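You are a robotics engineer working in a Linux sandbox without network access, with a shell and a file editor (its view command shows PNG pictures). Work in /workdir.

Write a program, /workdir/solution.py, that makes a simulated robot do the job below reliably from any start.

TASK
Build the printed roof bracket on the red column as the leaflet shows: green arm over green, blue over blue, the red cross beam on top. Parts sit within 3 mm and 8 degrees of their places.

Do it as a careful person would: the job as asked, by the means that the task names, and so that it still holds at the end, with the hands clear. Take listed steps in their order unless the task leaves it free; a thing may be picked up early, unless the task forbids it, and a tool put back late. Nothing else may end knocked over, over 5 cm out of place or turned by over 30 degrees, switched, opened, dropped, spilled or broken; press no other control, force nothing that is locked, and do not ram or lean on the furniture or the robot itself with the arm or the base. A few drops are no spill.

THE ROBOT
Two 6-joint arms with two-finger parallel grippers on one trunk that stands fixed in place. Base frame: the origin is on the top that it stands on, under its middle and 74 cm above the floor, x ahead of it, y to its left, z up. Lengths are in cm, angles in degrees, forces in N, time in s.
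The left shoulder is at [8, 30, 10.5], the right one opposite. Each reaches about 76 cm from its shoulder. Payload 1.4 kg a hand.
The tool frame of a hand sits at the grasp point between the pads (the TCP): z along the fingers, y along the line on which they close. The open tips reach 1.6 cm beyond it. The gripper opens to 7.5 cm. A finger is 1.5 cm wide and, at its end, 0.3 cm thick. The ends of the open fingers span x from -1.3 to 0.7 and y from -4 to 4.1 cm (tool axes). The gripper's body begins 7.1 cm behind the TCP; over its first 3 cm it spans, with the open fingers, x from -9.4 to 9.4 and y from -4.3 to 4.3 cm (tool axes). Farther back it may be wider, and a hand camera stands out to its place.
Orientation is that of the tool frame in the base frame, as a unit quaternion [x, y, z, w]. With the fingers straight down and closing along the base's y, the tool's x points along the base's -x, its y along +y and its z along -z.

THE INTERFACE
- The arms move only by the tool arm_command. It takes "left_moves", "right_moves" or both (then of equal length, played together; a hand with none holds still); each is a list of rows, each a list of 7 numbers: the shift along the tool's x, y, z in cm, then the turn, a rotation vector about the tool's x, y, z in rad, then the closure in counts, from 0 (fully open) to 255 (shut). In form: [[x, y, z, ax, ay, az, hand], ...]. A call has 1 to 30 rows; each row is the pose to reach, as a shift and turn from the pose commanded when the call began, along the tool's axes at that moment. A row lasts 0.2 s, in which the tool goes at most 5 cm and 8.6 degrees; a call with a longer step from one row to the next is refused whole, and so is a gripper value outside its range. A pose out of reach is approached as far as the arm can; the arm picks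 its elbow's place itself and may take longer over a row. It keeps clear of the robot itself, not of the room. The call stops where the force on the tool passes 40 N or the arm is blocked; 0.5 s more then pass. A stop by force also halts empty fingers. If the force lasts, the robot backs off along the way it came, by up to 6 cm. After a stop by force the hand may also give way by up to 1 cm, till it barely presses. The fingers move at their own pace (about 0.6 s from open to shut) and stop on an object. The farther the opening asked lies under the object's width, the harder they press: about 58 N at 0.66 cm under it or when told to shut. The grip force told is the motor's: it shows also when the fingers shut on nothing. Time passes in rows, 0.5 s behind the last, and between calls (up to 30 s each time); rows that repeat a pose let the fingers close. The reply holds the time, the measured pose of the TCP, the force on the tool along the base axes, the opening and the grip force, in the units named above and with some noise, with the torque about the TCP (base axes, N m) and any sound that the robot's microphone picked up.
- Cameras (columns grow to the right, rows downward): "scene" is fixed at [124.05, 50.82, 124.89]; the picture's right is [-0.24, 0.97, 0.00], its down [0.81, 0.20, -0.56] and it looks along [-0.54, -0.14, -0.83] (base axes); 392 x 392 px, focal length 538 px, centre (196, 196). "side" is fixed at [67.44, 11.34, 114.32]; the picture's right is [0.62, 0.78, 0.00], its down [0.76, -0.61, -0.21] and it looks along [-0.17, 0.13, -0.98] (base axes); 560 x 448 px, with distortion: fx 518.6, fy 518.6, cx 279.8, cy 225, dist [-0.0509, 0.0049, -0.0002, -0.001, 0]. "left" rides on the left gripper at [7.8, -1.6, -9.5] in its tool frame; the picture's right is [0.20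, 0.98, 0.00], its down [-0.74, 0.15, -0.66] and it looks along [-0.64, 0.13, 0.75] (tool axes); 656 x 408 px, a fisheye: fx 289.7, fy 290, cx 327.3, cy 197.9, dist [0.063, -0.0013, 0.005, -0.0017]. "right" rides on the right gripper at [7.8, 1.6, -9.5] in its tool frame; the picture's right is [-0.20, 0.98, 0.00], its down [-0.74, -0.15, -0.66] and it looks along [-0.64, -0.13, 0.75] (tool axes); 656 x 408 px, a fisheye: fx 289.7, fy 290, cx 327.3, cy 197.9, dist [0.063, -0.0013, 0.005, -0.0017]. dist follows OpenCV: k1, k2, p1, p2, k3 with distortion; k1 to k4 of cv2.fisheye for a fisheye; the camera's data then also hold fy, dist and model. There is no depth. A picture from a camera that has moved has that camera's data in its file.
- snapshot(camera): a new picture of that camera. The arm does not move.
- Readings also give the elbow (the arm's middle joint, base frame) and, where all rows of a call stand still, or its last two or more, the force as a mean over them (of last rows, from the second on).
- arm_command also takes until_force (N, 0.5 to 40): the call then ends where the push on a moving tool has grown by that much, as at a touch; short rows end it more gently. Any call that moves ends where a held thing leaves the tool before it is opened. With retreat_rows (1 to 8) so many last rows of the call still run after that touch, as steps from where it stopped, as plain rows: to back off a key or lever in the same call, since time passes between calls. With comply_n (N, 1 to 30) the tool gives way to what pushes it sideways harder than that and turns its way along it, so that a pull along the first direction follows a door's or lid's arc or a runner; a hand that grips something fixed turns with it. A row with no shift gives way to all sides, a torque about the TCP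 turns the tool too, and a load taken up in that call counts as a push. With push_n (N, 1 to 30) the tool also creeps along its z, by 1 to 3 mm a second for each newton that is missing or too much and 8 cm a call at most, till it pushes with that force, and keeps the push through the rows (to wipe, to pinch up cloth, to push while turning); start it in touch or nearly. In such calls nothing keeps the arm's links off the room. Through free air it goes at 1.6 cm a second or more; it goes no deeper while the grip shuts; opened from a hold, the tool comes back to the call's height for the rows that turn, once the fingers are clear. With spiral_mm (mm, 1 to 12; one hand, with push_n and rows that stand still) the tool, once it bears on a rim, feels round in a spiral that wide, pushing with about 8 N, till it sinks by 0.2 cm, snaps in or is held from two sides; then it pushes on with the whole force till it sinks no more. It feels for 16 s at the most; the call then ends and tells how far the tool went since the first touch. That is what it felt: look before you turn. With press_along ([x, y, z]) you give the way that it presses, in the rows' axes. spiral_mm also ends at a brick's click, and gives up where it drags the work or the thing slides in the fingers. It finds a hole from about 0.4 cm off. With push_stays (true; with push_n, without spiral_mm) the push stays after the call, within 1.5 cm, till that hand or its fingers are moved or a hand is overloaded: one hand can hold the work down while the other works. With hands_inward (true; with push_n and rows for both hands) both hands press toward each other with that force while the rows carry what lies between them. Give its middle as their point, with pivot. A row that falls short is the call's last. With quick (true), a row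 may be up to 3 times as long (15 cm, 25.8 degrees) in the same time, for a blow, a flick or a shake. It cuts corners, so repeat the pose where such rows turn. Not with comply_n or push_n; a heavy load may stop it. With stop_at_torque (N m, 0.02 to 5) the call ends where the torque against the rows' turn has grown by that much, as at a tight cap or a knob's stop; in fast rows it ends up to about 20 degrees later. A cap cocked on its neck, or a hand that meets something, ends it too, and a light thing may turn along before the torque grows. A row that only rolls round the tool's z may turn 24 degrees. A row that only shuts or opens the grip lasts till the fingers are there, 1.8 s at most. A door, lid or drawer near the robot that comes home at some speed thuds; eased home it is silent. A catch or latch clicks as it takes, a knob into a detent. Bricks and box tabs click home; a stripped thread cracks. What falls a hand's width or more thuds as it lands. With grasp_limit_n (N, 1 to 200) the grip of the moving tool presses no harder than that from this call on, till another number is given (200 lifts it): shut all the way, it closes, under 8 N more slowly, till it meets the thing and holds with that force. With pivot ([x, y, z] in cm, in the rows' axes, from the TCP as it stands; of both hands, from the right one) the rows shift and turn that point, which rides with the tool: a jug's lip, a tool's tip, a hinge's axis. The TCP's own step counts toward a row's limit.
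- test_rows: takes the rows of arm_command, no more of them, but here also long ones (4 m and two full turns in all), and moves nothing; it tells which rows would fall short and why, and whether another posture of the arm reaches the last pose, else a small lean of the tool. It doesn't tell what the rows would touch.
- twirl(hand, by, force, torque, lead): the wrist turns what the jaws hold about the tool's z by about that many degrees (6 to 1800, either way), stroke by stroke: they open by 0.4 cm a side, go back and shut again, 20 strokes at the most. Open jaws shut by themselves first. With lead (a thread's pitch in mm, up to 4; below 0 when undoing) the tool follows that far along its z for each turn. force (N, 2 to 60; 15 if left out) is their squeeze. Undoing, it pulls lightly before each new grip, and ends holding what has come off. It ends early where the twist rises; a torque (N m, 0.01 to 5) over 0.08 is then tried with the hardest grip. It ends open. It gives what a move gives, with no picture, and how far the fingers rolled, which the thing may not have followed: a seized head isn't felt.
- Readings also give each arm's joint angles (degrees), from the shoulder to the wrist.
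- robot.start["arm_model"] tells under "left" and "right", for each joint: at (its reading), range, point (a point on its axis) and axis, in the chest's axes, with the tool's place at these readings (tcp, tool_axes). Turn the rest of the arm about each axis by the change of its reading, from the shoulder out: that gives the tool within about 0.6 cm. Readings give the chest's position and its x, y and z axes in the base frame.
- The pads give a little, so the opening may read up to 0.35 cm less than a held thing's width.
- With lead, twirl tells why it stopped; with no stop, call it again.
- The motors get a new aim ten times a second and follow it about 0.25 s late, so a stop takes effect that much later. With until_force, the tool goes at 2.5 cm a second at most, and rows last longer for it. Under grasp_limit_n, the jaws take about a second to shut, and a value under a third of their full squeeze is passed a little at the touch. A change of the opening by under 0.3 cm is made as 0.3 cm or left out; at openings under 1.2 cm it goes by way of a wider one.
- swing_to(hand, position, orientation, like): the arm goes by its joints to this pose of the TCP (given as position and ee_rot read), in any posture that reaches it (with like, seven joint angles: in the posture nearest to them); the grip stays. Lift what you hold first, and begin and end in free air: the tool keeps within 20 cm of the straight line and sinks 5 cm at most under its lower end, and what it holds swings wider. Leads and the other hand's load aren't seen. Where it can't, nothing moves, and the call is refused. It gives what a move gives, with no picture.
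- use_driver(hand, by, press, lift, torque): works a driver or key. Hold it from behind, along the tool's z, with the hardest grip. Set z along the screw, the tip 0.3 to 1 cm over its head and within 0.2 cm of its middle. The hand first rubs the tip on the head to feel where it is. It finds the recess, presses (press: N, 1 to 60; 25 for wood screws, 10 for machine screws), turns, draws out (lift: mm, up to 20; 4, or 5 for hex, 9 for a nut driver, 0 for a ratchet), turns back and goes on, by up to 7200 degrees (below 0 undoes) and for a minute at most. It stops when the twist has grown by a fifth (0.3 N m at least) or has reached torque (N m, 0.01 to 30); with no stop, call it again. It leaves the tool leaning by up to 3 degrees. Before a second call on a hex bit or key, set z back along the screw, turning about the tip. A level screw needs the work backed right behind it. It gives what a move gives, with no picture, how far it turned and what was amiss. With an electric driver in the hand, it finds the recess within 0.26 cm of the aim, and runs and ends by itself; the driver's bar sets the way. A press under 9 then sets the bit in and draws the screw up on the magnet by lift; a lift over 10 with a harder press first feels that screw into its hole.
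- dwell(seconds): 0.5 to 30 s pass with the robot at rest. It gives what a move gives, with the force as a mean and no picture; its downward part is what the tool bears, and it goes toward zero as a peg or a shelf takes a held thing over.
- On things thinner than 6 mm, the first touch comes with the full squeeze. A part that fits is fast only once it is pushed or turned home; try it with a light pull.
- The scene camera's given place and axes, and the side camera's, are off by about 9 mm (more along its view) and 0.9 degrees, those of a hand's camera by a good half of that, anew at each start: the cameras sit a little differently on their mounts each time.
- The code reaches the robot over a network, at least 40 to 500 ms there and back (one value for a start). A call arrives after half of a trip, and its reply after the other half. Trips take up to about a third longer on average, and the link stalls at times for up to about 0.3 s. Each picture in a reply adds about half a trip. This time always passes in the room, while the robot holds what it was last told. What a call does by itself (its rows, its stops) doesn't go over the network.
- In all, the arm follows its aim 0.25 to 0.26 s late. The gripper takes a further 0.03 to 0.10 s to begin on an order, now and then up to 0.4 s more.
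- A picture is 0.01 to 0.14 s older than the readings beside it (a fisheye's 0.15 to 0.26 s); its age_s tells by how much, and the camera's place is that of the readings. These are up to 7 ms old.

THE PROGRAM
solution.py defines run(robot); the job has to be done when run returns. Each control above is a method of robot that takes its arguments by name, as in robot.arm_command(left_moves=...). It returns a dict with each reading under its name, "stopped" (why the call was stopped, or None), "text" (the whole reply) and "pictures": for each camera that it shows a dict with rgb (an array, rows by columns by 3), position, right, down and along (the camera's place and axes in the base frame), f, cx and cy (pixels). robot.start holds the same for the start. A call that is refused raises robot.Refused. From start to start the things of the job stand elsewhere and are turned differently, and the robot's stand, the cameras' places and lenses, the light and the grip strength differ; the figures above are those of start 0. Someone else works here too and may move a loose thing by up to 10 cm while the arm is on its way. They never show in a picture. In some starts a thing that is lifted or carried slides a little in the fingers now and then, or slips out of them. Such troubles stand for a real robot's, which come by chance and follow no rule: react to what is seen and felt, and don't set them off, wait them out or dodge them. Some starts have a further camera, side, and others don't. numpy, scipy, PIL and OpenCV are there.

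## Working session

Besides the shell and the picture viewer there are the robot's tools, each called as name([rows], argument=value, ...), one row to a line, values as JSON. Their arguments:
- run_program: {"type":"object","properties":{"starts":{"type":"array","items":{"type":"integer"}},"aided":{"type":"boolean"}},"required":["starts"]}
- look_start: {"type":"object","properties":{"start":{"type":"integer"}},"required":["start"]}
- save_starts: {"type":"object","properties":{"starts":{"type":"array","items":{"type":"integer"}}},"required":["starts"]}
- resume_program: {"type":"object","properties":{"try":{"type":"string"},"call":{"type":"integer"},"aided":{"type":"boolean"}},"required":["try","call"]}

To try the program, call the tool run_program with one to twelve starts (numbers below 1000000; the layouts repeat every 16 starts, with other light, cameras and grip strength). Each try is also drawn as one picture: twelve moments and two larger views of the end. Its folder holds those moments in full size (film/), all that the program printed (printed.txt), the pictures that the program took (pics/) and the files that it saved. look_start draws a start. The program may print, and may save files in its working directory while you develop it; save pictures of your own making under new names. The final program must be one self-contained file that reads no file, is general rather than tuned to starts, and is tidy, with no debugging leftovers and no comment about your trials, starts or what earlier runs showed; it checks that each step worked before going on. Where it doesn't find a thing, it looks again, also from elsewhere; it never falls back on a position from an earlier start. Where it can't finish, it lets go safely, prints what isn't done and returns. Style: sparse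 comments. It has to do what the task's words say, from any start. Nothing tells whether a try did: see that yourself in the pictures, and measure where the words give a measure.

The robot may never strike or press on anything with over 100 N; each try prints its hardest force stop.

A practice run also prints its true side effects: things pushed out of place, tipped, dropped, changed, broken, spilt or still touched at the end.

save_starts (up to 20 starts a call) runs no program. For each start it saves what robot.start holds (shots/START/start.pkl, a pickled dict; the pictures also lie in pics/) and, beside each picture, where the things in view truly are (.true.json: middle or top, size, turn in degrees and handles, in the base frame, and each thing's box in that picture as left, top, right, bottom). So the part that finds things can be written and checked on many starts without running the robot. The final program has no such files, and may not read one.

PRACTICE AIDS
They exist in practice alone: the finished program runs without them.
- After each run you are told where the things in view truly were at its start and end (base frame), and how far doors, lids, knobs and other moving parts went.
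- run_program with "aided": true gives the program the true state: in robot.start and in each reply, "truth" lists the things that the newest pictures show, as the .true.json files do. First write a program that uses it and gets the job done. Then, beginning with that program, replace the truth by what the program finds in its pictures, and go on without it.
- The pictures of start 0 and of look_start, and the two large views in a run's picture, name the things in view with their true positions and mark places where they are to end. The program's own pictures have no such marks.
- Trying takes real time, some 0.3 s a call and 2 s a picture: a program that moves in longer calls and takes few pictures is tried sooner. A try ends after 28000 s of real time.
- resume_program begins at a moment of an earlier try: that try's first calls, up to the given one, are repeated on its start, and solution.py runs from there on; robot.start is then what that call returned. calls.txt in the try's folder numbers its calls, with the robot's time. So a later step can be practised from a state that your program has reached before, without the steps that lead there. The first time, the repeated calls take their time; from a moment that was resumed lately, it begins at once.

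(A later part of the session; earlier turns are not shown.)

```bash
cd /workdir && cat s/g_job.py
```

```text
# ---------------------------------------------------------------- the job

LAST_PLACE = {p.kind: i for i, p in enumerate(PLACES)}
PROBES = .11 * np.array([[0, 0, 0], [-1, 0, 0], [0, 1, 0], [0, -1, 0], [1, 0, 0]])
# Sweeps with a stick: the radius of the stroke and the stick's slope, and how far its end passes the middle of the part.
STROKES, OVERHANG = ((1e4, 0), (28, 0), (1e4, 10)), 2.2


def rests_on(i, j):
    return any(s == j or rests_on(s, j) for s in PLACES[i].supports)


def standing(base, i, padding=0.):
    """The solids that may stand on the base by the time this place is filled."""
    height = PLACES[i].pose[2, 3]
    return [s for j, p in enumerate(PLACES) if j < i or (j > i and p.kind == 'block' and p.pose[2, 3] == height)
            for s in solids_of(p.kind, base @ p.pose, padding)]


class Builder(Handler):
    def __init__(self, robot, hand):
        super().__init__(robot, hand)
        self.handled, self.setbacks, self.jams = Counter(), Counter(), Counter()
        self.lane, self.regrip, self.doubtful, self.left_as_is = None, False, False, set()
        self.site = None

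    def base(self):
        if not self.scene.of_kind('base'):
            raise Setback('the base has gone from its place')
        return max(self.scene.of_kind('base'), key=lambda p: p.support)

    def built(self):
        return {p.place: p for p in self.scene.parts if p.place is not None}

    def nominal(self, i):
        return self.base().T @ PLACES[i].pose

    def goal(self, i, which=slice(None)):
        """The place as its supports, or some of them, truly sit."""
        nominal, built, before, after = self.nominal(i), self.built(), [], []
        for s in PLACES[i].supports[which]:
            kind, planned = PLACES[s].kind, inv(nominal) @ self.nominal(s)
            anchors = apply(planned, np.array([[0, 0, 1.5]])) if kind == 'block' else box((-2, 2), (-2, 2), [0])
            before.append(anchors)
            after.append(apply(nearest_twin(kind, inv(nominal) @ built[s].T, planned) @ inv(planned), anchors))
        if not before:
            return nominal
        a, b = np.vstack(before), np.vstack(after)
        arms = a - a.mean(0)
        return nominal @ shift(*(b - a).mean(0)) @ turn(Z, np.cross(arms, b - a)[:, 2].sum() / (arms[:, :2] ** 2).sum())

    def next_place(self):
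        """The farthest open place of the leaflet's next step."""
        todo = [i for i in range(len(PLACES)) if i not in self.built()]
        step = [i for i in todo if PLACES[i].kind == PLACES[todo[0]].kind and i < todo[0] + 4
                and PLACES[i].pose[2, 3] == PLACES[todo[0]].pose[2, 3]]
        return max(step, key=lambda i: norm(self.nominal(i)[:2, 3] - FOOT[self.arm.hand][:2]), default=None)

    def picks(self, part, solids=None, skew=0.):
        """The rating and the pose of each grasp of the part where it lies; after setbacks with some chance in it."""
        solids = self.room.solids([part]) if solids is None else solids
        grasps = skewed(part.kind, GRASPS[part.kind][0], skew) if skew else grasps_at(part.kind, part.T)[0]
        score, twin = rate(self.room, part.kind, part.T, grasps, solids, spare=spare_for(skew))
        return score + self.room.random.normal(size=len(score)) * .05 * min(8, self.setbacks[len(self.built())]), twin @ grasps

    def outlook(self, part):
        """What will be in the way when the part's turn comes at the latest."""
        i = LAST_PLACE[part.kind]
        gone = [p for p in self.scene.parts if p.kind != 'base' and (LAST_PLACE[p.kind] <= i or p.place is not None)]
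        return self.room.solids(gone) + standing(self.base().T, i, 1.5)

    def suits(self, i, goal, solids):
        """How well each grasp suits this place, with the camera's view of the bracket."""
        kind = PLACES[i].kind
        poses, merits = GRASPS[kind]
        score, twin = rate(self.room, kind, goal, poses, solids)
        usable = np.flatnonzero(score > NEVER)
        if len(usable):
            bracket = solids_of('base', self.base().T) * 2 + standing(self.base().T, i)
            points = np.vstack([apply(s.T, s.shape.points[::len(s.shape.points) // 20]) for s in bracket])
            seen = self.sights(kind, shift(z=2) @ goal @ twin[usable] @ poses[usable], poses[usable], points)
            score[usable] -= 12 * np.maximum(0, .35 - seen)
        return score + merits

    def wanted(self, part):
        """How well each grasp will suit the part's place."""
        i, fixtures = LAST_PLACE[part.kind], self.room.solids([p for p in self.scene.parts if p.kind != 'base'])
        return np.max([self.suits(j, self.nominal(j), fixtures + standing(self.base().T, j))
                       for j in range(i - 3 * (part.kind == 'block'), i + 1)], 0)

    def righting(self, kind, grasps):
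        """How well each grasp allows to let go of the part nearly upright."""
        spots = shift(*FOOT[self.arm.hand][:2]) @ shift(38) @ turn(Z, np.arange(0, 180, 30) * DEG)
        return np.max([rate(self.room, kind, spot @ rest, grasps, [])[0] for spot in spots for rest in tilts(kind, (14, 26))], 0)

    def free_space(self, *without):
        """A map of the distance to all that stands on the table."""
        table = self.scene.table
        free = np.ones(table.room.shape, np.uint8)
        for solid in self.room.solids(without):
            for piece in solid.shape.pieces:
                cv2.fillConvexPoly(free, cv2.convexHull(table.cells(apply(solid.T, piece))), 0)
        return cv2.distanceTransform(free, cv2.DIST_L2, 5) * table.CELL

    def spots(self, part):
        """Free poses on the table, some spacious ones first."""
        table, random, scene = self.scene.table, self.room.random, self.scene
        azimuth, radius, yaw = random.uniform((-1.7, 20, 0), (1.7, 62, 2 * np.pi), (6000, 3)).T
        x, y = FOOT[scene.hand][:2, None] + radius * np.array([np.cos(azimuth), np.sin(azimuth)])
        T = shift(x, y) @ turn(Z, yaw)
        space = table.lookup(np.minimum(self.free_space(part), table.room - 1.5), apply(T, part.shapes[0].points[::12])).min(1)
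        usable = (space > 1.2) & (x > 10)
        if scene.leaflet is not None:
            usable &= (inv(scene.leaflet) @ T)[:, 1, 3] < 0
        here = self.tool() if part is scene.held else part.T
        worth = (.25 * np.minimum(space, 5) - .012 * distance(T, here))[usable]
        order = np.argsort(-worth - random.uniform(0, .5, len(worth)))
        for i in np.r_[order[:60], random.permutation(order[60:])[:200]]:
            if self.lane is None or self.room.gaps(*self.lane, solids_of(part.kind, T[usable][i]))[:, 0].min() > 2.5:
                yield T[usable][i], worth[i]

    def restage(self, part, rest=np.eye(4), skews=(0,), least=0):
        """Lets go of the part, tilted like `rest`, where it offers at least so many good grasps; False if there is no way to."""
        kind, room, rights = part.kind, self.room, rest[2, 2] > .8
        if part is self.scene.held:
            holds, grasps, held, ease, skew = np.zeros(1), None, inv(part.T)[None], .15, 0
        else:
            held, merits = grasps_at(kind, part.T)
            (holds, grasps), skew = max(((self.picks(part, skew=s), s) for s in skews), key=lambda o: (o[0][0] + merits).max())
            holds, ease = holds + merits, 0
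        holds = np.where(((rest @ twins(kind)[:, None] @ held)[..., 2, 2] < -.4).any(0), holds, NEVER)
        if holds.max() == NEVER:
            return False
        poses, merits = grasps_at(kind, rest)
        wanted = self.wanted(part) if rights else self.righting(kind, poses) + merits
        first, second = (np.argsort(-v)[:min(150, np.sum(v > NEVER))] for v in (holds, wanted))
        now, later, options = room.solids([part]), self.outlook(part), []
        for spot, worth in self.spots(part):
            down = rate(room, kind, spot @ rest, held[first], now, ease)[0] + holds[first]
            if down.max() > NEVER:
                up = rate(room, kind, spot if rights else spot @ rest, poses[second], later + now)[0]
                worth += down.max() + (up + wanted[second]).max(initial=-12) - 3 * (np.sum(up > -1) < 4)
                if np.sum(up > -1.1) >= least:
                    options.append((worth, spot @ rest, first[down.argmax()]))
                if sum(option[0] > 0 for option in options) >= 8:
                    break
        if not options:
            return False
        _, T, best = max(options, key=lambda option: option[0])
        self.handled[part] += 1
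        sure = part.upright() if part is not self.scene.held else self.width() > 1
        if part is not self.scene.held:
            self.pick(part, grasps[best], spare_for(skew))
        self.lay(T)
        settled = shift(*part.centre()[:2]) @ turn(Z, heading(part.T))
        if sure and rest[2, 2] > .99:
            self.scene.reset(part, *lying(settled))
            self.look()
        else:
            self.expect(part, settled if rights else part.T)
        return True

    def set_down(self, part):
        """Moves the part, and brings it as near to upright as its grasps allow."""
        if part.kind == 'base':
            return self.move_base()
        angles = (0, 14, 26, 90, 102, 114) + (180,) * (part is self.scene.held)
        return any(self.restage(part, rest) for rest in tilts(part.kind, angles))

    def buildable(self, T, least):
        """Whether, with the base at this pose, each place can be filled in so many of the grasps that the table allows."""
        room, hand = self.room, np.vstack([self.room.hand_balls, FINGER_BALLS])
        solids = room.solids(self.scene.parts) + solids_of('base', T)
        for i, place in sorted(enumerate(PLACES), key=lambda item: (item[1].kind != 'block', -item[0])):
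            grasps = GRASPS[place.kind][0]
            grasps = grasps[(apply(grasps, hand[:, :3])[..., 2] - hand[:, 3]).min(1) > .3]
            if np.sum(rate(room, place.kind, T @ place.pose, grasps, solids + standing(T, i))[0] > NEVER) < least:
                return False
        return True

    def badly_sited(self):
        """Whether the bare base stands where the arm could not finish the bracket."""
        T = self.base().T
        if self.built() or (self.site is not None and distance(T, self.site) < 1):
            return False
        self.site = T if self.buildable(T, 2) else None
        return self.site is None

    def move_base(self):
        """Lifts the base by its column to the nearest free pose at which all of the bracket is within reach."""
        scene, room, table, base = self.scene, self.room, self.scene.table, self.base()
        if base is scene.held:
            here, holds, grasps = self.tool() @ base.T, np.zeros(1), inv(base.T)[None]
        else:
            here, (holds, grasps) = base.T, self.picks(base)
        x, y, yaw = box(np.arange(-12, 12.1, 1.5), np.arange(-12, 12.1, 1.5), np.arange(-45, 45, 9) * DEG).T
        poses = (shift(x + here[0, 3], y + here[1, 3]) @ turn(Z, heading(here) + yaw))[np.argsort(norm([x, y, 9 * yaw], axis=0))]
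        plate = box(np.linspace(-7, 7, 11), np.linspace(-7, 7, 11), [0])
        free = table.lookup(np.minimum(self.free_space(base), table.room), apply(poses, plate)).min(1) > .9
        for least, T in itertools.product((3, 2, 0) if base is scene.held else (3, 2), poses[free][:400]):
            score = holds + rate(room, 'base', T, grasps, room.solids([base]))[0]
            if score.max() > NEVER and self.buildable(T, least):
                break
        else:
            return False
        if base is not scene.held:
            self.pick(base, grasps[score.argmax()])
        self.lay(T)
        scene.reset(base, *lying(levelled(base.T)))
        self.site = T
        self.inspect(base.centre(), 3)
        return True

    def leeway(self, part, moves, space):
        """How many of these moves the part can make without meeting anything or nearing the table's edge."""
        table, moves = self.scene.table, np.vstack([np.zeros(3), moves])
        spaces = table.lookup(space, apply(part.T, part.shapes[0].points[::4]) + moves[:, None]).min(1)
        edges = table.lookup(table.room, part.centre() + moves)
        return np.cumprod((spaces >= min(1.2, spaces[0])) & (edges >= min(4, edges[0])))[1:].sum()

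    def remoteness(self, part):
        return norm((part.centre() - FOOT[self.arm.hand])[:2])

    def grips(self, part, move=np.zeros(3)):
        """How many good grasps the part offers, loose things aside, once it has moved by `move`."""
        return np.sum(self.picks(Part(part.kind, shift(*move) @ part.T), self.room.solids(self.scene.loose()))[0] > -1.6)

    def sweeps(self, part, stick, grasps, move=np.zeros(3)):
        """Ways to push the part on from `move` with a stick's side: the part's path, the stick's, the grasp and the comfort."""
        scene, room, kind = self.scene, self.room, stick.kind
        solids, space, options = room.solids([part, stick]), self.free_space(part, stick), []
        part = Part(part.kind, shift(*move) @ part.T)
        own = solids_of(part.kind, part.T)
        for angle, side, (radius, slope) in itertools.product(np.arange(0, 360, 7.5) * DEG, (1, -1), STROKES):
            frame, pivot = shift(*part.centre()[:2], .5) @ turn(Z, angle), shift(y=side * radius)
            arc = frame @ pivot @ turn(Z, side * np.arange(-1, 13) / radius) @ inv(pivot)
            path = (arc[2:] - frame)[:, :3, 3]
            leeway = self.leeway(part, path, space)
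            if leeway < 2:
                continue
            behind = WIDTH[kind] / 2 - apply(inv(frame) @ part.T, part.shapes[0].corners)[:, 0].min()
            poses = (arc[:leeway + 2] @ shift(-behind) @ QUARTER[-side] @ shift(OVERHANG) @ turn(Y, slope * DEG)
                     @ shift(-stick.shapes[0].high[0]))
            descent = shift(z=np.array([LIFT, LIFT / 2])) @ poses[0]
            q, slack = scene.joints_for(np.concatenate([descent, poses])[:, None] @ grasps)
            reach = np.cumprod(slack > 2 * DEG, 0).sum(0) + np.minimum(slack.min(0), .2)
            for k in np.argsort(-reach)[:min(4, np.sum(reach > 5.5))]:
                gaps = room.gaps(q[:, k], WIDTH[kind], own + solids, Load(kind, inv(grasps[k])))
                gaps[3:, :len(own)] = FAR
                most = np.cumprod((gaps[:, :-1].min(1) > .7) & (gaps[:, -1] > .3) & (slack[:, k] > 2 * DEG)).sum() - 4
                if most > 1:
                    options.append((path[:most], poses, k, min(slack[:4, k].min() / (10 * DEG), 1) - .05 * slope))
        return options

    def course(self, part, stick, grasps):
        """Where a series of sweeps leaves the part, until it can be taken; empty if there is no such series."""
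        out, still = (part.centre() - FOOT[self.arm.hand]) * (1, 1, 0), np.zeros(3)
        havens = [turn(Z, angle * DEG)[:3, :3] @ unit(out) * r - out for angle in range(-42, 43, 6) for r in (40, 46, 52, 57)]
        havens = np.array([move for move in havens if self.grips(part, move) > 2] or [-out])
< truncated lines 260-305 >
..., None)
        return True

    def pulls(self, part, solids, space):
        """Ways to draw the part nearer under the fingers: their merit, the tool's pose, the pull and the postures."""
        scene, room = self.scene, self.room

        def clearance(q):
            return (room.gaps(q, 0, solids) - np.r_[np.ones(len(solids)), .4, .4]).min(1)

        tools, touches, merits = drags(room, part)
        gaps = clearance(scene.joints_for(tools)[0]) if len(tools) else np.zeros(0)
        inward, options = unit((FOOT[scene.hand] - part.centre()) * (1, 1, 0)), []
        for angle in np.array([0, -10, 10, -20, 20]) * DEG:
            way = turn(Z, angle)[:3, :3] @ inward
            behind, aside = -touches @ way, norm(np.cross(touches, way), axis=1)
            worth = merits + np.minimum(behind, 1.3) - aside + .4 * np.minimum(gaps, 1.5) - .5 * abs(angle)
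            best = [k for k in np.argsort(-worth) if gaps[k] > 0 and behind[k] > .7 and aside[k] < .7][:80]
            if not best:
                continue
            moves = np.outer(range(1, 6), way)
            q, slack = scene.joints_for(shift(*moves.T)[:, None] @ tools[best])
            clear = (clearance(q.reshape(-1, 6)).reshape(slack.shape) > 0) & (slack > 0)
            steps = np.minimum(np.cumprod(clear, 0).sum(0), self.leeway(part, moves, space))
            options += [(worth[k] + .3 * n * np.cos(angle), tools[k], n * way, q[:n, column])
                        for column, (k, n) in enumerate(zip(best, steps)) if n >= 2]
        return sorted(options, key=lambda option: -option[0])

    def draw_nearer(self, part):
        options = self.pulls(part, self.room.solids([part]), self.free_space(part))
        if options:
            self.handled[part] += 1
            self.drag(part, *options[0][1:3])
        return bool(options)

    def lanes(self, part):
        """Postures and opening of the ways in which the hand could get at the part, were no loose thing around."""
        scene, fixtures = self.scene, self.room.solids(self.scene.loose())
        score, grasps = self.picks(part, fixtures)
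        if score.max() == NEVER:
            return [(option[3], 3.) for option in self.pulls(part, fixtures, np.full(scene.table.room.shape, FAR))[:60:2]]
        return [(scene.joints_for(shift(z=np.array([0, 1.5, 3])) @ part.T @ grasp)[0], span(part.kind, grasp) + SPARE)
                for grasp in grasps[np.argsort(-score)[:min(30, np.sum(score > NEVER))]]]

    def make_way(self, part):
        """Moves a loose part that keeps the hand from this one."""
        others = [p for p in self.scene.loose() if p is not part]
        solids = [s for p in others for s in solids_of(p.kind, p.T)]
        blocked = [(self.room.gaps(*lane, solids)[:, :-2].min(0), lane) for lane in self.lanes(part)]
        for gaps, self.lane in sorted(blocked, key=lambda b: (b[0] < 1) @ [p.shapes[0].radius + 9 for p in others])[:5]:
            if any(self.handled[others[k]] < 4 and (self.set_down(others[k]) or self.draw_nearer(others[k]))
                   for k in np.argsort(gaps)[:3] if gaps[k] < 1):
                return True
        self.lane = None
        return False

    def improve(self, parts):
        """Applies the gentlest remedy that makes one of the parts easier to take."""
        remedies = (lambda p: self.restage(p, least=self.prospects(p)[1] + 1) if p.upright() else self.set_down(p),
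                    self.rake,
                    lambda p: p.kind == 'block' and self.remoteness(p) > 60 and self.draw_nearer(p),
                    lambda p: p.upright() and any(self.restage(p, skews=(-s * DEG, s * DEG)) for s in (9, 17, 25)),
                    self.make_way,
                    self.draw_nearer)
        return any(self.handled[part] < 9 and remedy(part) for remedy in remedies for part in parts)

    def prospects(self, part):
        """How many grasps, and how many good ones, the part will offer when its turn comes."""
        score = self.picks(part, self.outlook(part))[0]
        return np.sum(score > NEVER), np.sum(score > -1.1)

    def awkward(self, part):
        possible, good = self.prospects(part)
        return not part.upright() or not possible or (self.handled[part] < 3 and good < 3)

    def provide(self):
        """Moves, while there is room for the hand, a part that would be out of reach when its turn comes."""
        return self.improve(sorted(filter(self.awkward, self.scene.loose()), key=self.remoteness))

    def fetch(self, i):
        """Picks up a part for this place, or makes one easier to get."""
        kind = PLACES[i].kind
        wanted, options = self.suits(i, self.goal(i), self.room.solids()), []
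        for part in self.scene.loose():
            if part.kind == kind:
                score, grasps = self.picks(part)
                score = score + (wanted if part.T[2, 2] > .8 else NEVER)
                options.append((score.max(), part, grasps[score.argmax()]))
        options.sort(key=lambda option: -option[0])
        score, part, grasp = options[0]
        if score < wanted.max() - 1.8 and not self.handled[part] and self.restage(part):
            return
        if score > NEVER:
            self.pick(part, grasp)
        elif not self.improve([option[1] for option in options]):
            raise Setback(f'no way to bring a {kind} to its place')

    def insert(self, i):
        """Lowers the held part into its place. A blue arm enters the green one's notch, and then draws it into line."""
        place, entry = PLACES[i], slice(-1 if 'blue' in PLACES[i].kind else 0, None)
        aside = shift(*apply(turn(Z, self.arm.q[0]), PROBES)[self.jams[i] % len(PROBES)])
        lift = self.bring(lambda: aside @ self.goal(i, entry), place.depth)
        goal = aside @ self.goal(i, entry)
        self.align(goal, place.depth + .3, .04, 8)
        if 'blue' in place.kind:
            self.lower(goal, place.depth - .7)
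            self.scene.loosen(self.built()[place.supports[-1]], (.15, .15, 0), (0, 0, .5))
            goal = aside @ self.goal(i, slice(-1))
            self.align(goal, place.depth - .8, .06, 3)
        self.lower(goal, min(place.depth, .9) - .38, watch=True)
        self.lower(goal, .08)
        if place.kind != 'block':
            # The stack has some play, and goes along as the part is drawn to the leaflet's measure.
            self.align(shift(z=goal[2, 3] - self.nominal(i)[2, 3]) @ self.nominal(i), .25, .09, 3)
        self.release(goal[2, 3])
        return lift

    def fill(self, i):
        scene, part = self.scene, self.scene.held
        lift = self.insert(i)
        part.place, part.T = i, nearest_twin(part.kind, part.T, self.nominal(i))
        for other in self.built().values():
            scene.loosen(other, (.06, .06, .01), (.1, .1, .6))
        scene.loosen(self.base(), (.02, .02, 0), (0, 0, .1))
        self.rise(lift)
        self.look(search=False)
        self.doubtful = not self.shows(part) or bool(self.faults())
        if not self.doubtful:
            self.seat(part)

    def seat(self, part):
        place = PLACES[part.place]
        anchors = [(self.built()[s], PLACES[s].pose) for s in place.supports] or [(self.base(), np.eye(4))]
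        play = (.4 if 'green' in part.kind else .1, .1, .02)
        for anchor, T in anchors:
            self.scene.tie(part, anchor, inv(T) @ place.pose, play, (.4, .4, 2))

    def sits_badly(self, part):
        goal, (x, y, _) = self.goal(part.place), part.shapes[0].high
        marks = np.array([[x, 0, 1], [-x, 0, 1], [0, y, 1], [0, -y, 1]])
        error = apply(inv(goal) @ nearest_twin(part.kind, part.T, goal), marks) - marks
        return abs(error[:, 2].mean()) > .27 or np.abs(error[:, 2]).max() > .45 or norm(error[:, :2], axis=1).max() > .55

    def faults(self):
        return [part for part in self.built().values() if part not in self.left_as_is and self.sits_badly(part)]

    def audit(self):
        """Measures the bracket anew from several sides."""
        scene, sightings = self.scene, {part: [] for part in self.built().values()}
        for part in sightings:
            scene.loosen(part, (.15, .15, .15), (1.5, 1.5, 1.5))

        def note():
            for part in sightings:
                if self.seen[part][1] >= 15:
                    sightings[part].append(self.shows(part))

        self.inspect(self.base().T[:3, 3] + (0, 0, max((p.T[2, 3] for p in sightings), default=4)), 3, (17, 25), note)
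        self.doubtful = False
        for i, part in sorted(self.built().items(), reverse=True):
            if len(sightings[part]) > 1 and not any(sightings[part]) and not any(rests_on(j, i) for j in self.built()):
                scene.dropped.add(part.kind)
                scene.forget(part)
        for _, part in sorted(self.built().items()):
            if not self.sits_badly(part):
                self.seat(part)

    def take_off(self):
        """The topmost part that sits badly, or rests on one that does; None if all is well."""
        built, bad = self.built(), [p.place for p in self.faults()]
        return built.get(max((i for i in built if any(i == j or rests_on(i, j) for j in bad)), default=None))

    def search(self):
        """Looks over the table, from where it was last seen, for a part that is missing."""
        scene, table, foot = self.scene, self.scene.table, FOOT[self.arm.hand] * (1, 1, 0)
        kind = scene.missing()[0]
        count, hint, tried = len(scene.of_kind(kind)), scene.last_seen.get(kind, foot) * (1, 1, 0), []
        points = grid(hint, 8, 0., 13.).reshape(-1, 3)
        points = points[(table.lookup(table.room, points) > 0) & (norm(points - foot, axis=1) < 78) & (points[:, 0] > -5)]
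        for point in [hint, hint, *points[np.argsort(norm(points - hint, axis=1))]]:
            self.inspect(point, 1, (24, 40))
            blobs = [] if kind == 'base' else sorted(self.silhouette(kind).blobs, key=lambda blob: -blob.area)
            for blob in blobs:
                if (len(scene.of_kind(kind)) <= count and table.lookup(table.room, blob.point) > 0
                        and blob.area > SHAPES[kind][0].radius and all(norm(blob.point - p) > 4 for p in tried)):
                    tried.append(blob.point)
                    self.examine(kind, blob.point)
            if len(scene.of_kind(kind)) > count:
                return
        raise Setback(f'cannot find the {kind}')

    def recover(self, setback):
        scene, held = self.scene, self.scene.held
        self.lane, self.regrip = None, isinstance(setback, Awkward)
        if held and self.slipped():
            print(f'the {held.kind} slipped out of the fingers')
            held.T = self.tool() @ held.T
            scene.forget(held)
            scene.dropped.add(held.kind)
            self.doubtful = bool(self.built())
        elif isinstance(setback, Lost) and setback.part in scene.parts:
            if scene.fixed(setback.part):
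                self.doubtful = True
            else:
                scene.forget(setback.part)
                scene.dropped |= {setback.part.kind} - {'base'}
        elif isinstance(setback, Jammed):
            self.jams[self.next_place()] += 1
            self.regrip = self.jams[self.next_place()] % 2 == 0
        else:
            self.room.failures.append(self.arm.q)
        self.back_off()
        if isinstance(setback, Lost) and scene.missing():
            self.search()

    def advance(self):
        """Does the next thing that is needed; False when the bracket stands."""
        scene = self.scene
        scene.dropped.intersection_update(scene.missing())
        if not scene.held:
            self.lane = None
        if scene.missing() and not (scene.held and 'base' not in scene.missing()):
            self.search()
        elif self.doubtful and not scene.held:
            self.audit()
        elif scene.held:
            i, kind = self.next_place(), scene.held.kind
            if PLACES[i].kind == kind and self.width() == WIDTH[kind] and not (self.regrip or self.take_off() or self.badly_sited()):
                self.fill(i)
            elif not self.set_down(scene.held):
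                raise Setback(f'no place to set the {kind} down')
            self.regrip = False
        elif self.badly_sited():
            if not self.move_base():
                self.site = self.base().T
        elif self.take_off():
            part = self.take_off()
            score, grasps = self.picks(part)
            if score.max() > NEVER:
                self.pick(part, grasps[(score + grasps_at(part.kind, part.T)[1]).argmax()])
            else:
                self.left_as_is.update(self.faults())
        elif self.next_place() is None:
            return False
        elif not self.provide():
            self.fetch(self.next_place())
        return True

    def build(self):
        self.survey()
        if 'base' not in self.scene.missing():
            self.inspect(self.base().centre(), 3)
        setback, checked = None, False
        for _ in range(250):
            try:
                if setback:
                    self.recover(setback)
                setback = None
                if self.advance():
                    checked = False
                elif checked:
                    return
                else:
                    self.audit()
                    checked = True
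            except Setback as error:
                print(error)
                setback = error
                self.setbacks[len(self.built())] += 1
                if self.setbacks[len(self.built())] > 24:
                    break
        raise Stuck('too many setbacks')

    def withdraw(self):
        """Sets down what the hand still holds and takes it clear of everything."""
        for _ in range(5):
            try:
                self.back_off()
                held = self.scene.held
                if held and self.slipped():
                    self.scene.forget(held)
                elif held and not self.set_down(held):
                    continue
                return self.go(tower(self.arm.q[0] / DEG, 0))
            except Setback as error:
                print(error)
        print('the hand could not be taken clear')

    def report(self):
        undone = [place.kind for i, place in enumerate(PLACES) if i not in self.built()]
        askew = [part.kind for part in self.left_as_is if part in self.built().values()]
        if undone:
            print('not built in:', ', '.join(undone))
        if askew:
            print('not seated well:', ', '.join(askew))
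        if not undone + askew:
            print('the bracket stands')


def run(robot):
    hand = working_hand(robot)
    if hand is None:
        print('nothing is built: no parts are to be seen')
        return
    builder = Builder(robot, hand)
    try:
        builder.build()
    except (Stuck, Setback, robot.Refused, np.linalg.LinAlgError, ValueError) as error:
        print('giving up:', error)
    builder.withdraw()
    builder.report()
```

```bash
cd /workdir && cat s/f_hand.py s/e_arm.py
```

```text
# ---------------------------------------------------------------- looking, picking and putting

NEVER = -np.inf
SURVEY = [(0, 0), (-30, 0), (-55, -90), (-20, -90), (20, -90), (55, -90), (30, 0), (55, 90), (20, 90), (-20, 90), (-55, 90)]


def working_hand(robot):
    """The hand on whose side the parts lie."""
    picture = robot.start['pictures']['scene']
    for _ in range(3):
        top = TopView(View(picture, white_balance(picture)), camera_pose(picture), [], (35, 0), 80)
        found = top.find(lambda p: min(norm(p[:2] - foot[:2]) for foot in FOOT.values()) < 82 and p[0] > -8)
        if found:
            return 'left' if np.median([T[1, 3] for _, T in found]) > 0 else 'right'
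        picture = robot.snapshot(camera='scene')['pictures']['scene']


def tower(swivel, roll):
    return TOWER + np.array([swivel, 0, 0, 0, 0, roll]) * DEG


class Handler:
    def __init__(self, robot, hand):
        start, idle = robot.start, 'right' if hand == 'left' else 'left'
        self.arm = Arm(robot, hand)
        self.scene = Scene(hand, inv(read_pose(start, hand)) @ camera_pose(start['pictures'][hand]))
        self.room = Room(self.scene, idle, read_joints(start, idle))
        self.gain, self.view, self.seen, self.lookout = None, None, {}, None

    def look(self, **options):
        picture = self.arm.snapshot()
        if self.gain is None:
            self.gain = white_balance(picture)
        self.view = View(picture, self.gain)
        self.seen = self.scene.observe(self.view, self.arm.q, self.arm.gap, **options)

    def shows(self, part, least=.45):
        fitting, count = self.seen.get(part, (0, 0))
        return fitting > least and count >= 15

    def tool(self):
        return self.scene.tool(self.arm.q)

    def width(self):
        """How wide the held part is between the fingers."""
        return span(self.scene.held.kind, inv(self.scene.held.T))

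    def slipped(self):
        return self.arm.gap < self.width() - .55

    def go(self, q):
        arm, held = self.arm, self.scene.held
        if not arm.in_step:
            arm.get_in_step()
        arm.travel(self.room.route(arm.q, q, arm.gap, held and Load(held.kind, held.T)))

    def glide(self, T, pace=.8, gain=0.):
        """Takes the tool straight to the pose."""
        start = self.scene.tool(self.arm.wanted)
        twist = log(inv(start) @ T)
        q, slack = self.scene.joints_for(np.array([start @ exp(twist * s) for s in np.linspace(0, 1, 9)]))
        if slack[1:].min() < -1.5 * DEG:
            raise Setback('out of reach')
        self.arm.glide(q, pace, gain)

    def rise(self, height):
        """Goes straight up, as far as the arm reaches."""
        arm = self.arm
        q, slack = self.scene.joints_for(shift(z=np.linspace(0, height, 13)[1:]) @ self.scene.tool(arm.wanted))
        count = np.cumprod(slack > min(slack[0], 0) - .5 * DEG).sum()
        if count:
            arm.glide(np.vstack([arm.wanted, q[:count]]), .8)

    def home_in(self, T, frame, span, tolerance, tries=6):
        """Corrects the tool until what lies within `span` of the frame is where it should be."""
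        for attempt in range(tries + 1):
            error = log(self.tool() @ inv(T))[3:], (self.tool() @ inv(T) @ frame - frame)[:3, 3]
            aside = norm(error[1][:2]) + span * abs(error[0][2])
            if attempt == tries or (aside < tolerance and abs(error[1][2]) + span * norm(error[0][:2]) < 4 * tolerance):
                return aside
            self.arm.nudge(self.scene.joints_for(T)[0])

    def headroom(self, T, opening, part, load=None):
        """How high the tool can rise straight from this pose."""
        lifts = np.arange(LIFT, 6.6, .5)
        q, slack = self.scene.joints_for(shift(z=lifts) @ T)
        free = self.room.gaps(q, opening, self.room.solids([part]), load).min(1)
        clear = np.cumprod((slack > 1.5 * DEG) & (free > min(free[0], 1.5) - .05))
        return lifts[max(0, clear.sum() - 1)]

    def sights(self, kind, tools, grasps, points):
        """The share of the points that the camera sees past the fingers and the part, in each grasp."""
        mount = self.scene.mount
        P = apply(inv(tools @ mount), points)
        hand = [Body(shape, inv(mount) @ shift(y=side * WIDTH[kind] / 2), None) for side, shape in FINGERS.items()]
        free = [trace(hand + [Body(PALM, inv(mount), None), Body(SHAPES[kind][0], inv(grasp @ mount), None)], rays)[1] < 0
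                for grasp, rays in zip(grasps, unit(P))]
        return (free & (self.view.sample(self.view.valid, P) > 0)).mean(1)

    def survey(self):
        arm, scene, views = self.arm, self.scene, []
        first = arm.q, arm.gap

        def swing(q):
            arm.travel([(np.linspace(arm.q, q, 40), np.full(40, FAR))])

        swing(tower(arm.q[0] / DEG, 0))
        arm.get_in_step()
        for i, posture in enumerate(SURVEY):
            arm.closure = 190 if i == 1 else 0
            swing(tower(*posture))
            self.look(fingers=i < 3)
            views.append((self.view, arm.q))
        scene.observe(View(arm.robot.start['pictures'][arm.hand], self.gain), *first)
        scene.table = Map(scene, views)
        leaflet, score = scene.table.find_leaflet()
        if score > 35:
            scene.leaflet = leaflet @ shift(y=-.4)
        self.lookout = Lookout(arm.snapshot('scene'), scene.parts)

    def viewpoints(self, target, distances):
        """Postures, well clear of everything, from which the hand's camera looks at the target; farther off if need be."""
        random, scene, held, found = self.room.random, self.scene, self.scene.held, np.zeros((0, 6))
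        for farther in (0, 0, 5, 10, 15, 20, 25):
            angles = random.uniform((-180, -10, -20), (180, 55, 20), (400, 3)) * DEG
            tools = turn(Z, angles[:, 0]) @ turn(Y, -angles[:, 1]) @ turn(X, angles[:, 2]) @ DOWN
            # A load hides the middle of the picture.
            aims = unit(random.normal(size=(400, 3)) * (.5, .4, 0) * bool(held) + (0, 0, 1))
            cameras = tools @ scene.mount
            sight = (cameras[:, :3, :3] * aims[:, None]).sum(2)
            eyes = target - sight * (random.uniform(*distances, (400, 1)) + farther)
            tools = shift(*(eyes - cameras[:, :3, 3]).T) @ tools
            q, slack = scene.joints_for(tools)
            usable = (slack > 3 * DEG) & (sight[:, 2] < -.35) & (tools[:, 0, 3] > min(0, target[0] - 10))
            if held and usable.any():
                grasps = [inv(held.T)] * usable.sum()
                usable[usable] = self.sights(held.kind, tools[usable], grasps, target + box((-2, 2), (-2, 2), (-1, 1))) == 1
            q = q[usable]
            free = self.room.gaps(q, 7.5, self.room.solids(), held and Load(held.kind, held.T)).min(1)
            found = np.vstack([found, q[free > FAR - .3]])
            if len(found) >= 15:
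                break
        return found

    def inspect(self, target, count, distances=(22, 30), done=lambda: False):
        """Looks at a point from sides that differ as much as they can."""
        postures, used = self.viewpoints(target, distances), [self.arm.q]
        for _ in range(count if len(postures) else 0):
            eyes = self.scene.camera(postures)
            novelty = distance(eyes[:, None], self.scene.camera(np.array(used))).min(1)
            used.append(postures[(np.minimum(novelty, 22) - .08 * self.room.apart(postures, self.arm.q)).argmax()])
            self.go(used[-1])
            if self.arm.gap < 5 and not self.scene.held:
                self.arm.open(7.5)
            self.look()
            if done():
                return

    def silhouette(self, kind):
        scene, arm = self.scene, self.arm
        return Silhouette(self.view, scene.camera(arm.q), scene.bodies(arm.q, arm.gap), SHAPES[kind][-1].colour)

    def examine(self, kind, point):
        """Looks at a patch of the part's colour from several sides, to make out how it lies."""
        scene, looks, silhouettes = self.scene, [], []

        def note():
            looks.append((self.view, self.arm.q, self.arm.gap))
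            silhouettes.append(self.silhouette(kind))

        self.inspect(point, 4, (18, 29), note)
        return kind not in scene.missing() or scene.adopt(kind, likely_poses(kind, silhouettes, point, self.room.random), looks)

    def expect(self, part, T):
        """Checks that a part that may have tumbled lies as it should."""
        scene = self.scene
        scene.dropped.add(part.kind)
        scene.reset(part, *lying(T))
        part.lead = 0
        self.look()
        if part in scene.parts and not self.shows(part, .7):
            scene.forget(part)

    def approach(self, T):
        """Takes the tool to the pose, and makes sure that nothing has been moved meanwhile."""
        scene = self.scene
        self.go(scene.joints_for(T)[0])
        gone = self.lookout.gone(self.arm.snapshot('scene'), [p for p in scene.parts if not scene.fixed(p)])
        if gone:
            raise Lost(gone[0])

    def hover_over(self, part, T, opening):
        """Goes to above the tool pose and makes sure that the part still lies there."""
        planned, lift = part.T, self.headroom(T, opening, part)
        if self.arm.gap > opening + .5:
            self.arm.open(opening)
        self.approach(shift(z=lift) @ T)
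        self.arm.open(opening)
        self.look(fingers=True)
        self.confirm(part, planned)
        return lift

    def confirm(self, part, planned):
        if not self.shows(part, .35):
            raise Lost(part)
        moved = log(inv(planned) @ part.T)
        if norm(moved[:3]) > 1.5 or norm(moved[3:]) > 12 * DEG:
            raise Setback(f'the {part.kind} lies otherwise than thought')

    def pick(self, part, grasp, least=SPARE):
        arm, scene, room, kind = self.arm, self.scene, self.room, part.kind
        width = span(kind, grasp)

        def tool(lift):
            return shift(z=lift) @ part.T @ shift(z=np.minimum(lift, .3) * (width < 1)) @ grasp

        q = scene.joints_for(tool(np.array([0, 1.2, 2.4])))[0]
        spare = next((s for s in (1.8, 1.5, 1.2) if s > least and width + s <= 7.5
                      and room.gaps(q, width + s, room.solids([part]))[:, :-1].min() > s / 2.5), least)
        lift = self.hover_over(part, tool(0), width + spare)
        if rate(room, kind, part.T, grasp[None], room.solids([part]), .12, least)[0][0] == NEVER:
            raise Setback(f'no room for the fingers at the {kind}')
        self.glide(tool(3))
        self.home_in(tool(3), tool(3), 2, .1, 3)
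        self.glide(tool(1.5), .5)
        self.glide(tool(.4), .5, gain=1)
        planned = part.T
        self.look(search=False)
        self.confirm(part, planned)
        self.glide(tool(0), .5, gain=1)
        self.home_in(tool(0), tool(0), 2, .06, 3)
        if distance(self.tool(), tool(0)) > .45:
            raise Setback(f'the fingers did not get round the {kind}')
        q = arm.q
        arm.shut()
        if abs(arm.gap - width + .1) > .35:
            arm.open(width + spare)
            raise Lost(part)
        scene.take(part, q)
        self.rise(lift)

    def drag(self, part, contact, pull):
        """Draws the part nearer under the shut fingers. They come down on the move, or they would tip it back."""
        grasp = inv(part.T) @ contact
        self.hover_over(part, contact, .3)
        self.arm.shut()
        contact = part.T @ grasp
        self.glide(shift(z=1.6) @ contact)
        self.glide(shift(z=.8) @ contact, .4, gain=1)
        planned = part.T
        self.look(search=False)
        self.confirm(part, planned)
        contact = part.T @ grasp
        self.home_in(shift(z=.35) @ contact, contact, 0, .07, 5)
        self.glide(shift(*unit(pull[:2]), -PRESS) @ contact, .4)
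        self.glide(shift(*pull[:2], -PRESS) @ contact, .5)
        self.rise(PRESS + 5)
        self.expect(part, shift(*(pull - .5 * unit(pull))) @ part.T)

    def sweep(self, part, grasp, start, end, move):
        """Lowers the held stick behind the part, and pushes the part along with its side."""
        scene, stick, planned = self.scene, self.scene.held, part.T
        self.approach(shift(z=LIFT) @ start @ grasp)
        if not self.watch_load():
            raise Awkward(stick)
        if part not in scene.parts or distance(part.T, planned) > .8:
            raise Setback(f'the {part.kind} lies otherwise than thought')
        self.glide(self.holding(start, 1.2))
        self.glide(self.holding(start), .4, gain=1)
        self.glide(self.holding(end), .5)
        self.rise(LIFT)
        flush = (heading(start) - heading(part.T) + np.pi / 4) % (np.pi / 2) - np.pi / 4 + heading(inv(start) @ end)
        scene.reset(part, *lying(shift(*part.centre() + move) @ turn(Z, flush) @ shift(*-part.centre()) @ part.T))
        part.lead = 0
        self.inspect(part.centre(), 1)

    def watch_load(self):
        """Looks, and takes note if the part has slid in the fingers."""
        part = self.scene.held
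        if self.slipped():
            raise Setback('the fingers are empty')
        before = part.T
        self.scene.loosen(part, (.04, .01, .04), (.2, .5, .2))
        self.look(search=False)
        if misfit(part.kind, part.T, before)[1] > 45 * DEG:
            raise Setback(f'the {part.kind} is held otherwise than thought')
        return self.shows(part)

    def tipped(self):
        """How far the end of any built arm has risen, as it does when something bears on its other end."""
        scene = self.scene
        arms = [p for p in scene.parts if p.place is not None and 'arm' in p.kind]
        if not arms:
            return 0.
        free = {p: (p.T, spread(p.T, (.15, .15, .3), (4, 4, 1))) for p in scene.parts if p.place}
        fit = scene.fit(View(self.arm.snapshot(), self.gain), self.arm.q, self.arm.gap, free, {'finger'})
        rises = [1. if share(fit, p) < .35 else (apply(fit.poses[p], ends) - apply(p.T, ends))[:, 2].max()
                 for p in arms for ends in [box(np.array([-1, 1]) * p.shapes[0].high[0], [0], [1.2])]
                 if fit.expected.get(p, 0) >= 30 and self.seen[p][0] > .7]
        return max(rises, default=0.)

    def wiggle(self, frame):
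        """Eases off, and comes down again in small circles."""
        wanted, angles = self.scene.tool(self.arm.wanted), np.arange(1, 31) * np.pi / 4
        size = np.interp(angles, (0, 6, 16, angles[-1]), (.1, .22, .2, 0))
        eased = (self.tool() - wanted)[2, 3] * np.interp(angles, (0, 5, 17), (1, .8, 0))
        moves = (shift(z=eased) @ frame @ shift(size * np.cos(angles), size * np.sin(angles))
                 @ turn(Z, 5 * DEG * size * np.sin(angles / 1.5)))
        self.arm.shake(self.scene.joints_for(moves @ inv(frame) @ wanted)[0])

    def holding(self, T, lift=0.):
        """The tool's pose when the held part, turned as it is, hangs `lift` above T."""
        part = self.scene.held
        return shift(z=lift) @ nearest_twin(part.kind, T, self.tool() @ part.T) @ inv(part.T)

    def align(self, T, lift, tolerance, tries):
        reach = max(4, .7 * self.scene.held.shapes[0].high[0])
        self.home_in(self.holding(T, lift), shift(z=lift) @ T, reach, tolerance, tries)

    def lower(self, goal, lift, watch=False):
        """Lowers the held part to `lift` above the goal, wiggling it in where it catches."""
        def caught():
            return self.tool()[2, 3] - T[2, 3] > .25 or (watch and self.tipped() > .45)

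        T = self.holding(goal, lift)
        self.glide(T, .3)
        if .1 < self.tool()[2, 3] - T[2, 3] < .4:
            self.glide(shift(z=T[2, 3] - self.tool()[2, 3]) @ T, .3)
        if caught():
            self.wiggle(T @ self.scene.held.T)
            if caught():
                raise Jammed(f'the {self.scene.held.kind} does not go in')

    def bring(self, goal, depth=0.):
        """Brings the held part close over goal(), into which it is to sink by `depth`; tells the headroom there."""
        scene, part = self.scene, self.scene.held
        kind, planned, width = part.kind, goal(), self.width()

        def tool(lift):
            return shift(z=lift) @ goal() @ twin @ inv(part.T)

        def check():
            if not self.watch_load() and depth:
                raise Awkward(part)
            if distance(goal(), planned) > 1.2:
                raise Setback('the base stands otherwise than thought')
            bracket = [p for p in scene.parts if p.kind == 'base' or p.place is not None]
            if depth and not any(map(self.shows, bracket)):
                raise Lost(bracket[0]) if len(bracket) == 1 and self.seen[bracket[0]][1] > 30 else Awkward(part)
            q, slack = scene.joints_for(tool(np.array([0, depth + .4])))
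            if slack.min() < 0 or self.room.gaps(q, width + SPARE, self.room.solids()).min() < 0:
                raise Awkward(part)

        score, (twin,) = rate(self.room, kind, planned, inv(part.T)[None], self.room.solids(), ease=.15)
        if score[0] == NEVER:
            raise Awkward(part)
        lift = self.headroom(tool(0), width + SPARE, part, Load(kind, part.T))
        self.approach(tool(lift))
        check()
        self.glide(tool(min(lift, depth + 1.3)))
        self.glide(tool(depth + .8), .4, gain=1)
        self.glide(tool(depth + .4), .4, gain=1)
        if depth:
            check()
        return lift

    def release(self, height):
        """Lets go of the part, which comes to rest at this height."""
        scene, part = self.scene, self.scene.held
        self.arm.open(self.width() + 1.2)
        T, scene.held = self.tool() @ part.T, None
        scene.reset(part, shift(z=height - T[2, 3]) @ T, spread(T, (.2, .2, .2), (2, 2, 2)))

    def lay(self, T):
        """Puts the held part on the table."""
        lift = self.bring(lambda: T)
        self.glide(self.holding(T), .4, gain=1)
        self.release(T[2, 3])
        self.rise(lift)

    def back_off(self):
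        """Rises straight out of any narrow place."""
        arm, held = self.arm, self.scene.held
        if self.room.gaps(arm.q[None], arm.gap, self.room.solids(), held and Load(held.kind, held.T)).min() < 1:
            arm.wanted = arm.aim
            self.rise(4)
# ---------------------------------------------------------------- moving

class Arm:
    """Moves one arm so that its readings follow given postures."""

    def __init__(self, robot, hand):
        self.robot, self.hand, self.closure = robot, hand, 0
        self.read(robot.start)
        self.lose_track()

    def read(self, reply):
        self.reply, self.q, self.gap = reply, read_joints(reply, self.hand), reply[self.hand + '_finger_gap']

    def lose_track(self):
        self.aim, self.wanted, self.in_step = self.q, self.q, False

    def get_in_step(self):
        """Rows count from the commanded pose, which only an absolute move makes known again."""
        T = links(self.hand, self.aim)[3]
        try:
            self.read(self.robot.swing_to(hand=self.hand, position=T[:3, 3].tolist(),
                                          orientation=Rotation.from_matrix(T[:3, :3]).as_quat().tolist(),
                                          like=list(self.reply[self.hand + '_joint angles'])))
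            self.in_step = True
        except self.robot.Refused:
            pass

    def play(self, aims, **options):
        for first in range(0, len(aims), 30):
            chunk = np.array(aims[first:first + 30])
            rows = log(inv(links(self.hand, self.aim)[3]) @ links(self.hand, chunk)[3]).tolist()
            try:
                self.read(self.robot.arm_command(**{self.hand + '_moves': [r + [self.closure] for r in rows]}, **options))
            except self.robot.Refused as refusal:
                self.lose_track()
                raise Setback(str(refusal))
            self.aim = chunk[-1]
            short = [key for key in self.reply if 'out of reach' in key]
            if self.reply['stopped'] or short:
                self.lose_track()
                raise Setback(self.reply['stopped'] or short[0])

    def paced(self, postures, pace):
        """The path in rows of `pace` cm, shorter ones near its ends."""
        tools = links(self.hand, postures)[3]
        steps = log(inv(tools[:-1]) @ tools[1:])
        lengths = np.maximum(norm(steps[:, :3], axis=1), 27 * norm(steps[:, 3:], axis=1))
        rows = np.r_[0, np.cumsum(lengths / pace + 1e-9)]
        count = int(np.ceil(rows[-1])) + 2
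        speed = np.minimum(np.minimum(np.arange(count) + 1, count - np.arange(count)), 2.5)
        at = np.cumsum(speed) / speed.sum() * rows[-1]
        return np.stack([np.interp(at, rows, joint) for joint in postures.T], 1)

    def travel(self, legs):
        aims = np.vstack([self.paced(q, np.clip(1.1 * np.minimum(free[1:], free[:-1]), .7, 3.2)) for q, free in legs])
        aims += np.linspace(1, 0, len(aims))[:, None] * (self.aim - legs[0][0][0])
        self.wanted = legs[-1][0][-1]
        self.play(list(aims) + [aims[-1]])

    def glide(self, postures, pace, gain=0.):
        """Goes along, making up for `gain` times the error that the last move left."""
        offset = self.aim - self.wanted + gain * (self.wanted - self.q)
        aims = self.paced(postures, pace) + offset
        self.wanted = postures[-1]
        self.play(aims)

    def nudge(self, goal):
        self.wanted = goal
        self.play([self.aim + np.clip(.8 * (goal - self.q), -3 * DEG, 3 * DEG)] * 2)

    def shake(self, postures):
        self.play(postures + self.aim - self.wanted)

    def open(self, gap):
        self.closure = int(np.clip(255 * (1 - gap / 7.5), 0, 255))
        self.play([self.aim])

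    def shut(self):
        self.closure = 255
        self.play([self.aim], grasp_limit_n=40)

    def snapshot(self, camera=None):
        return self.robot.snapshot(camera=camera or self.hand)['pictures'][camera or self.hand]
```

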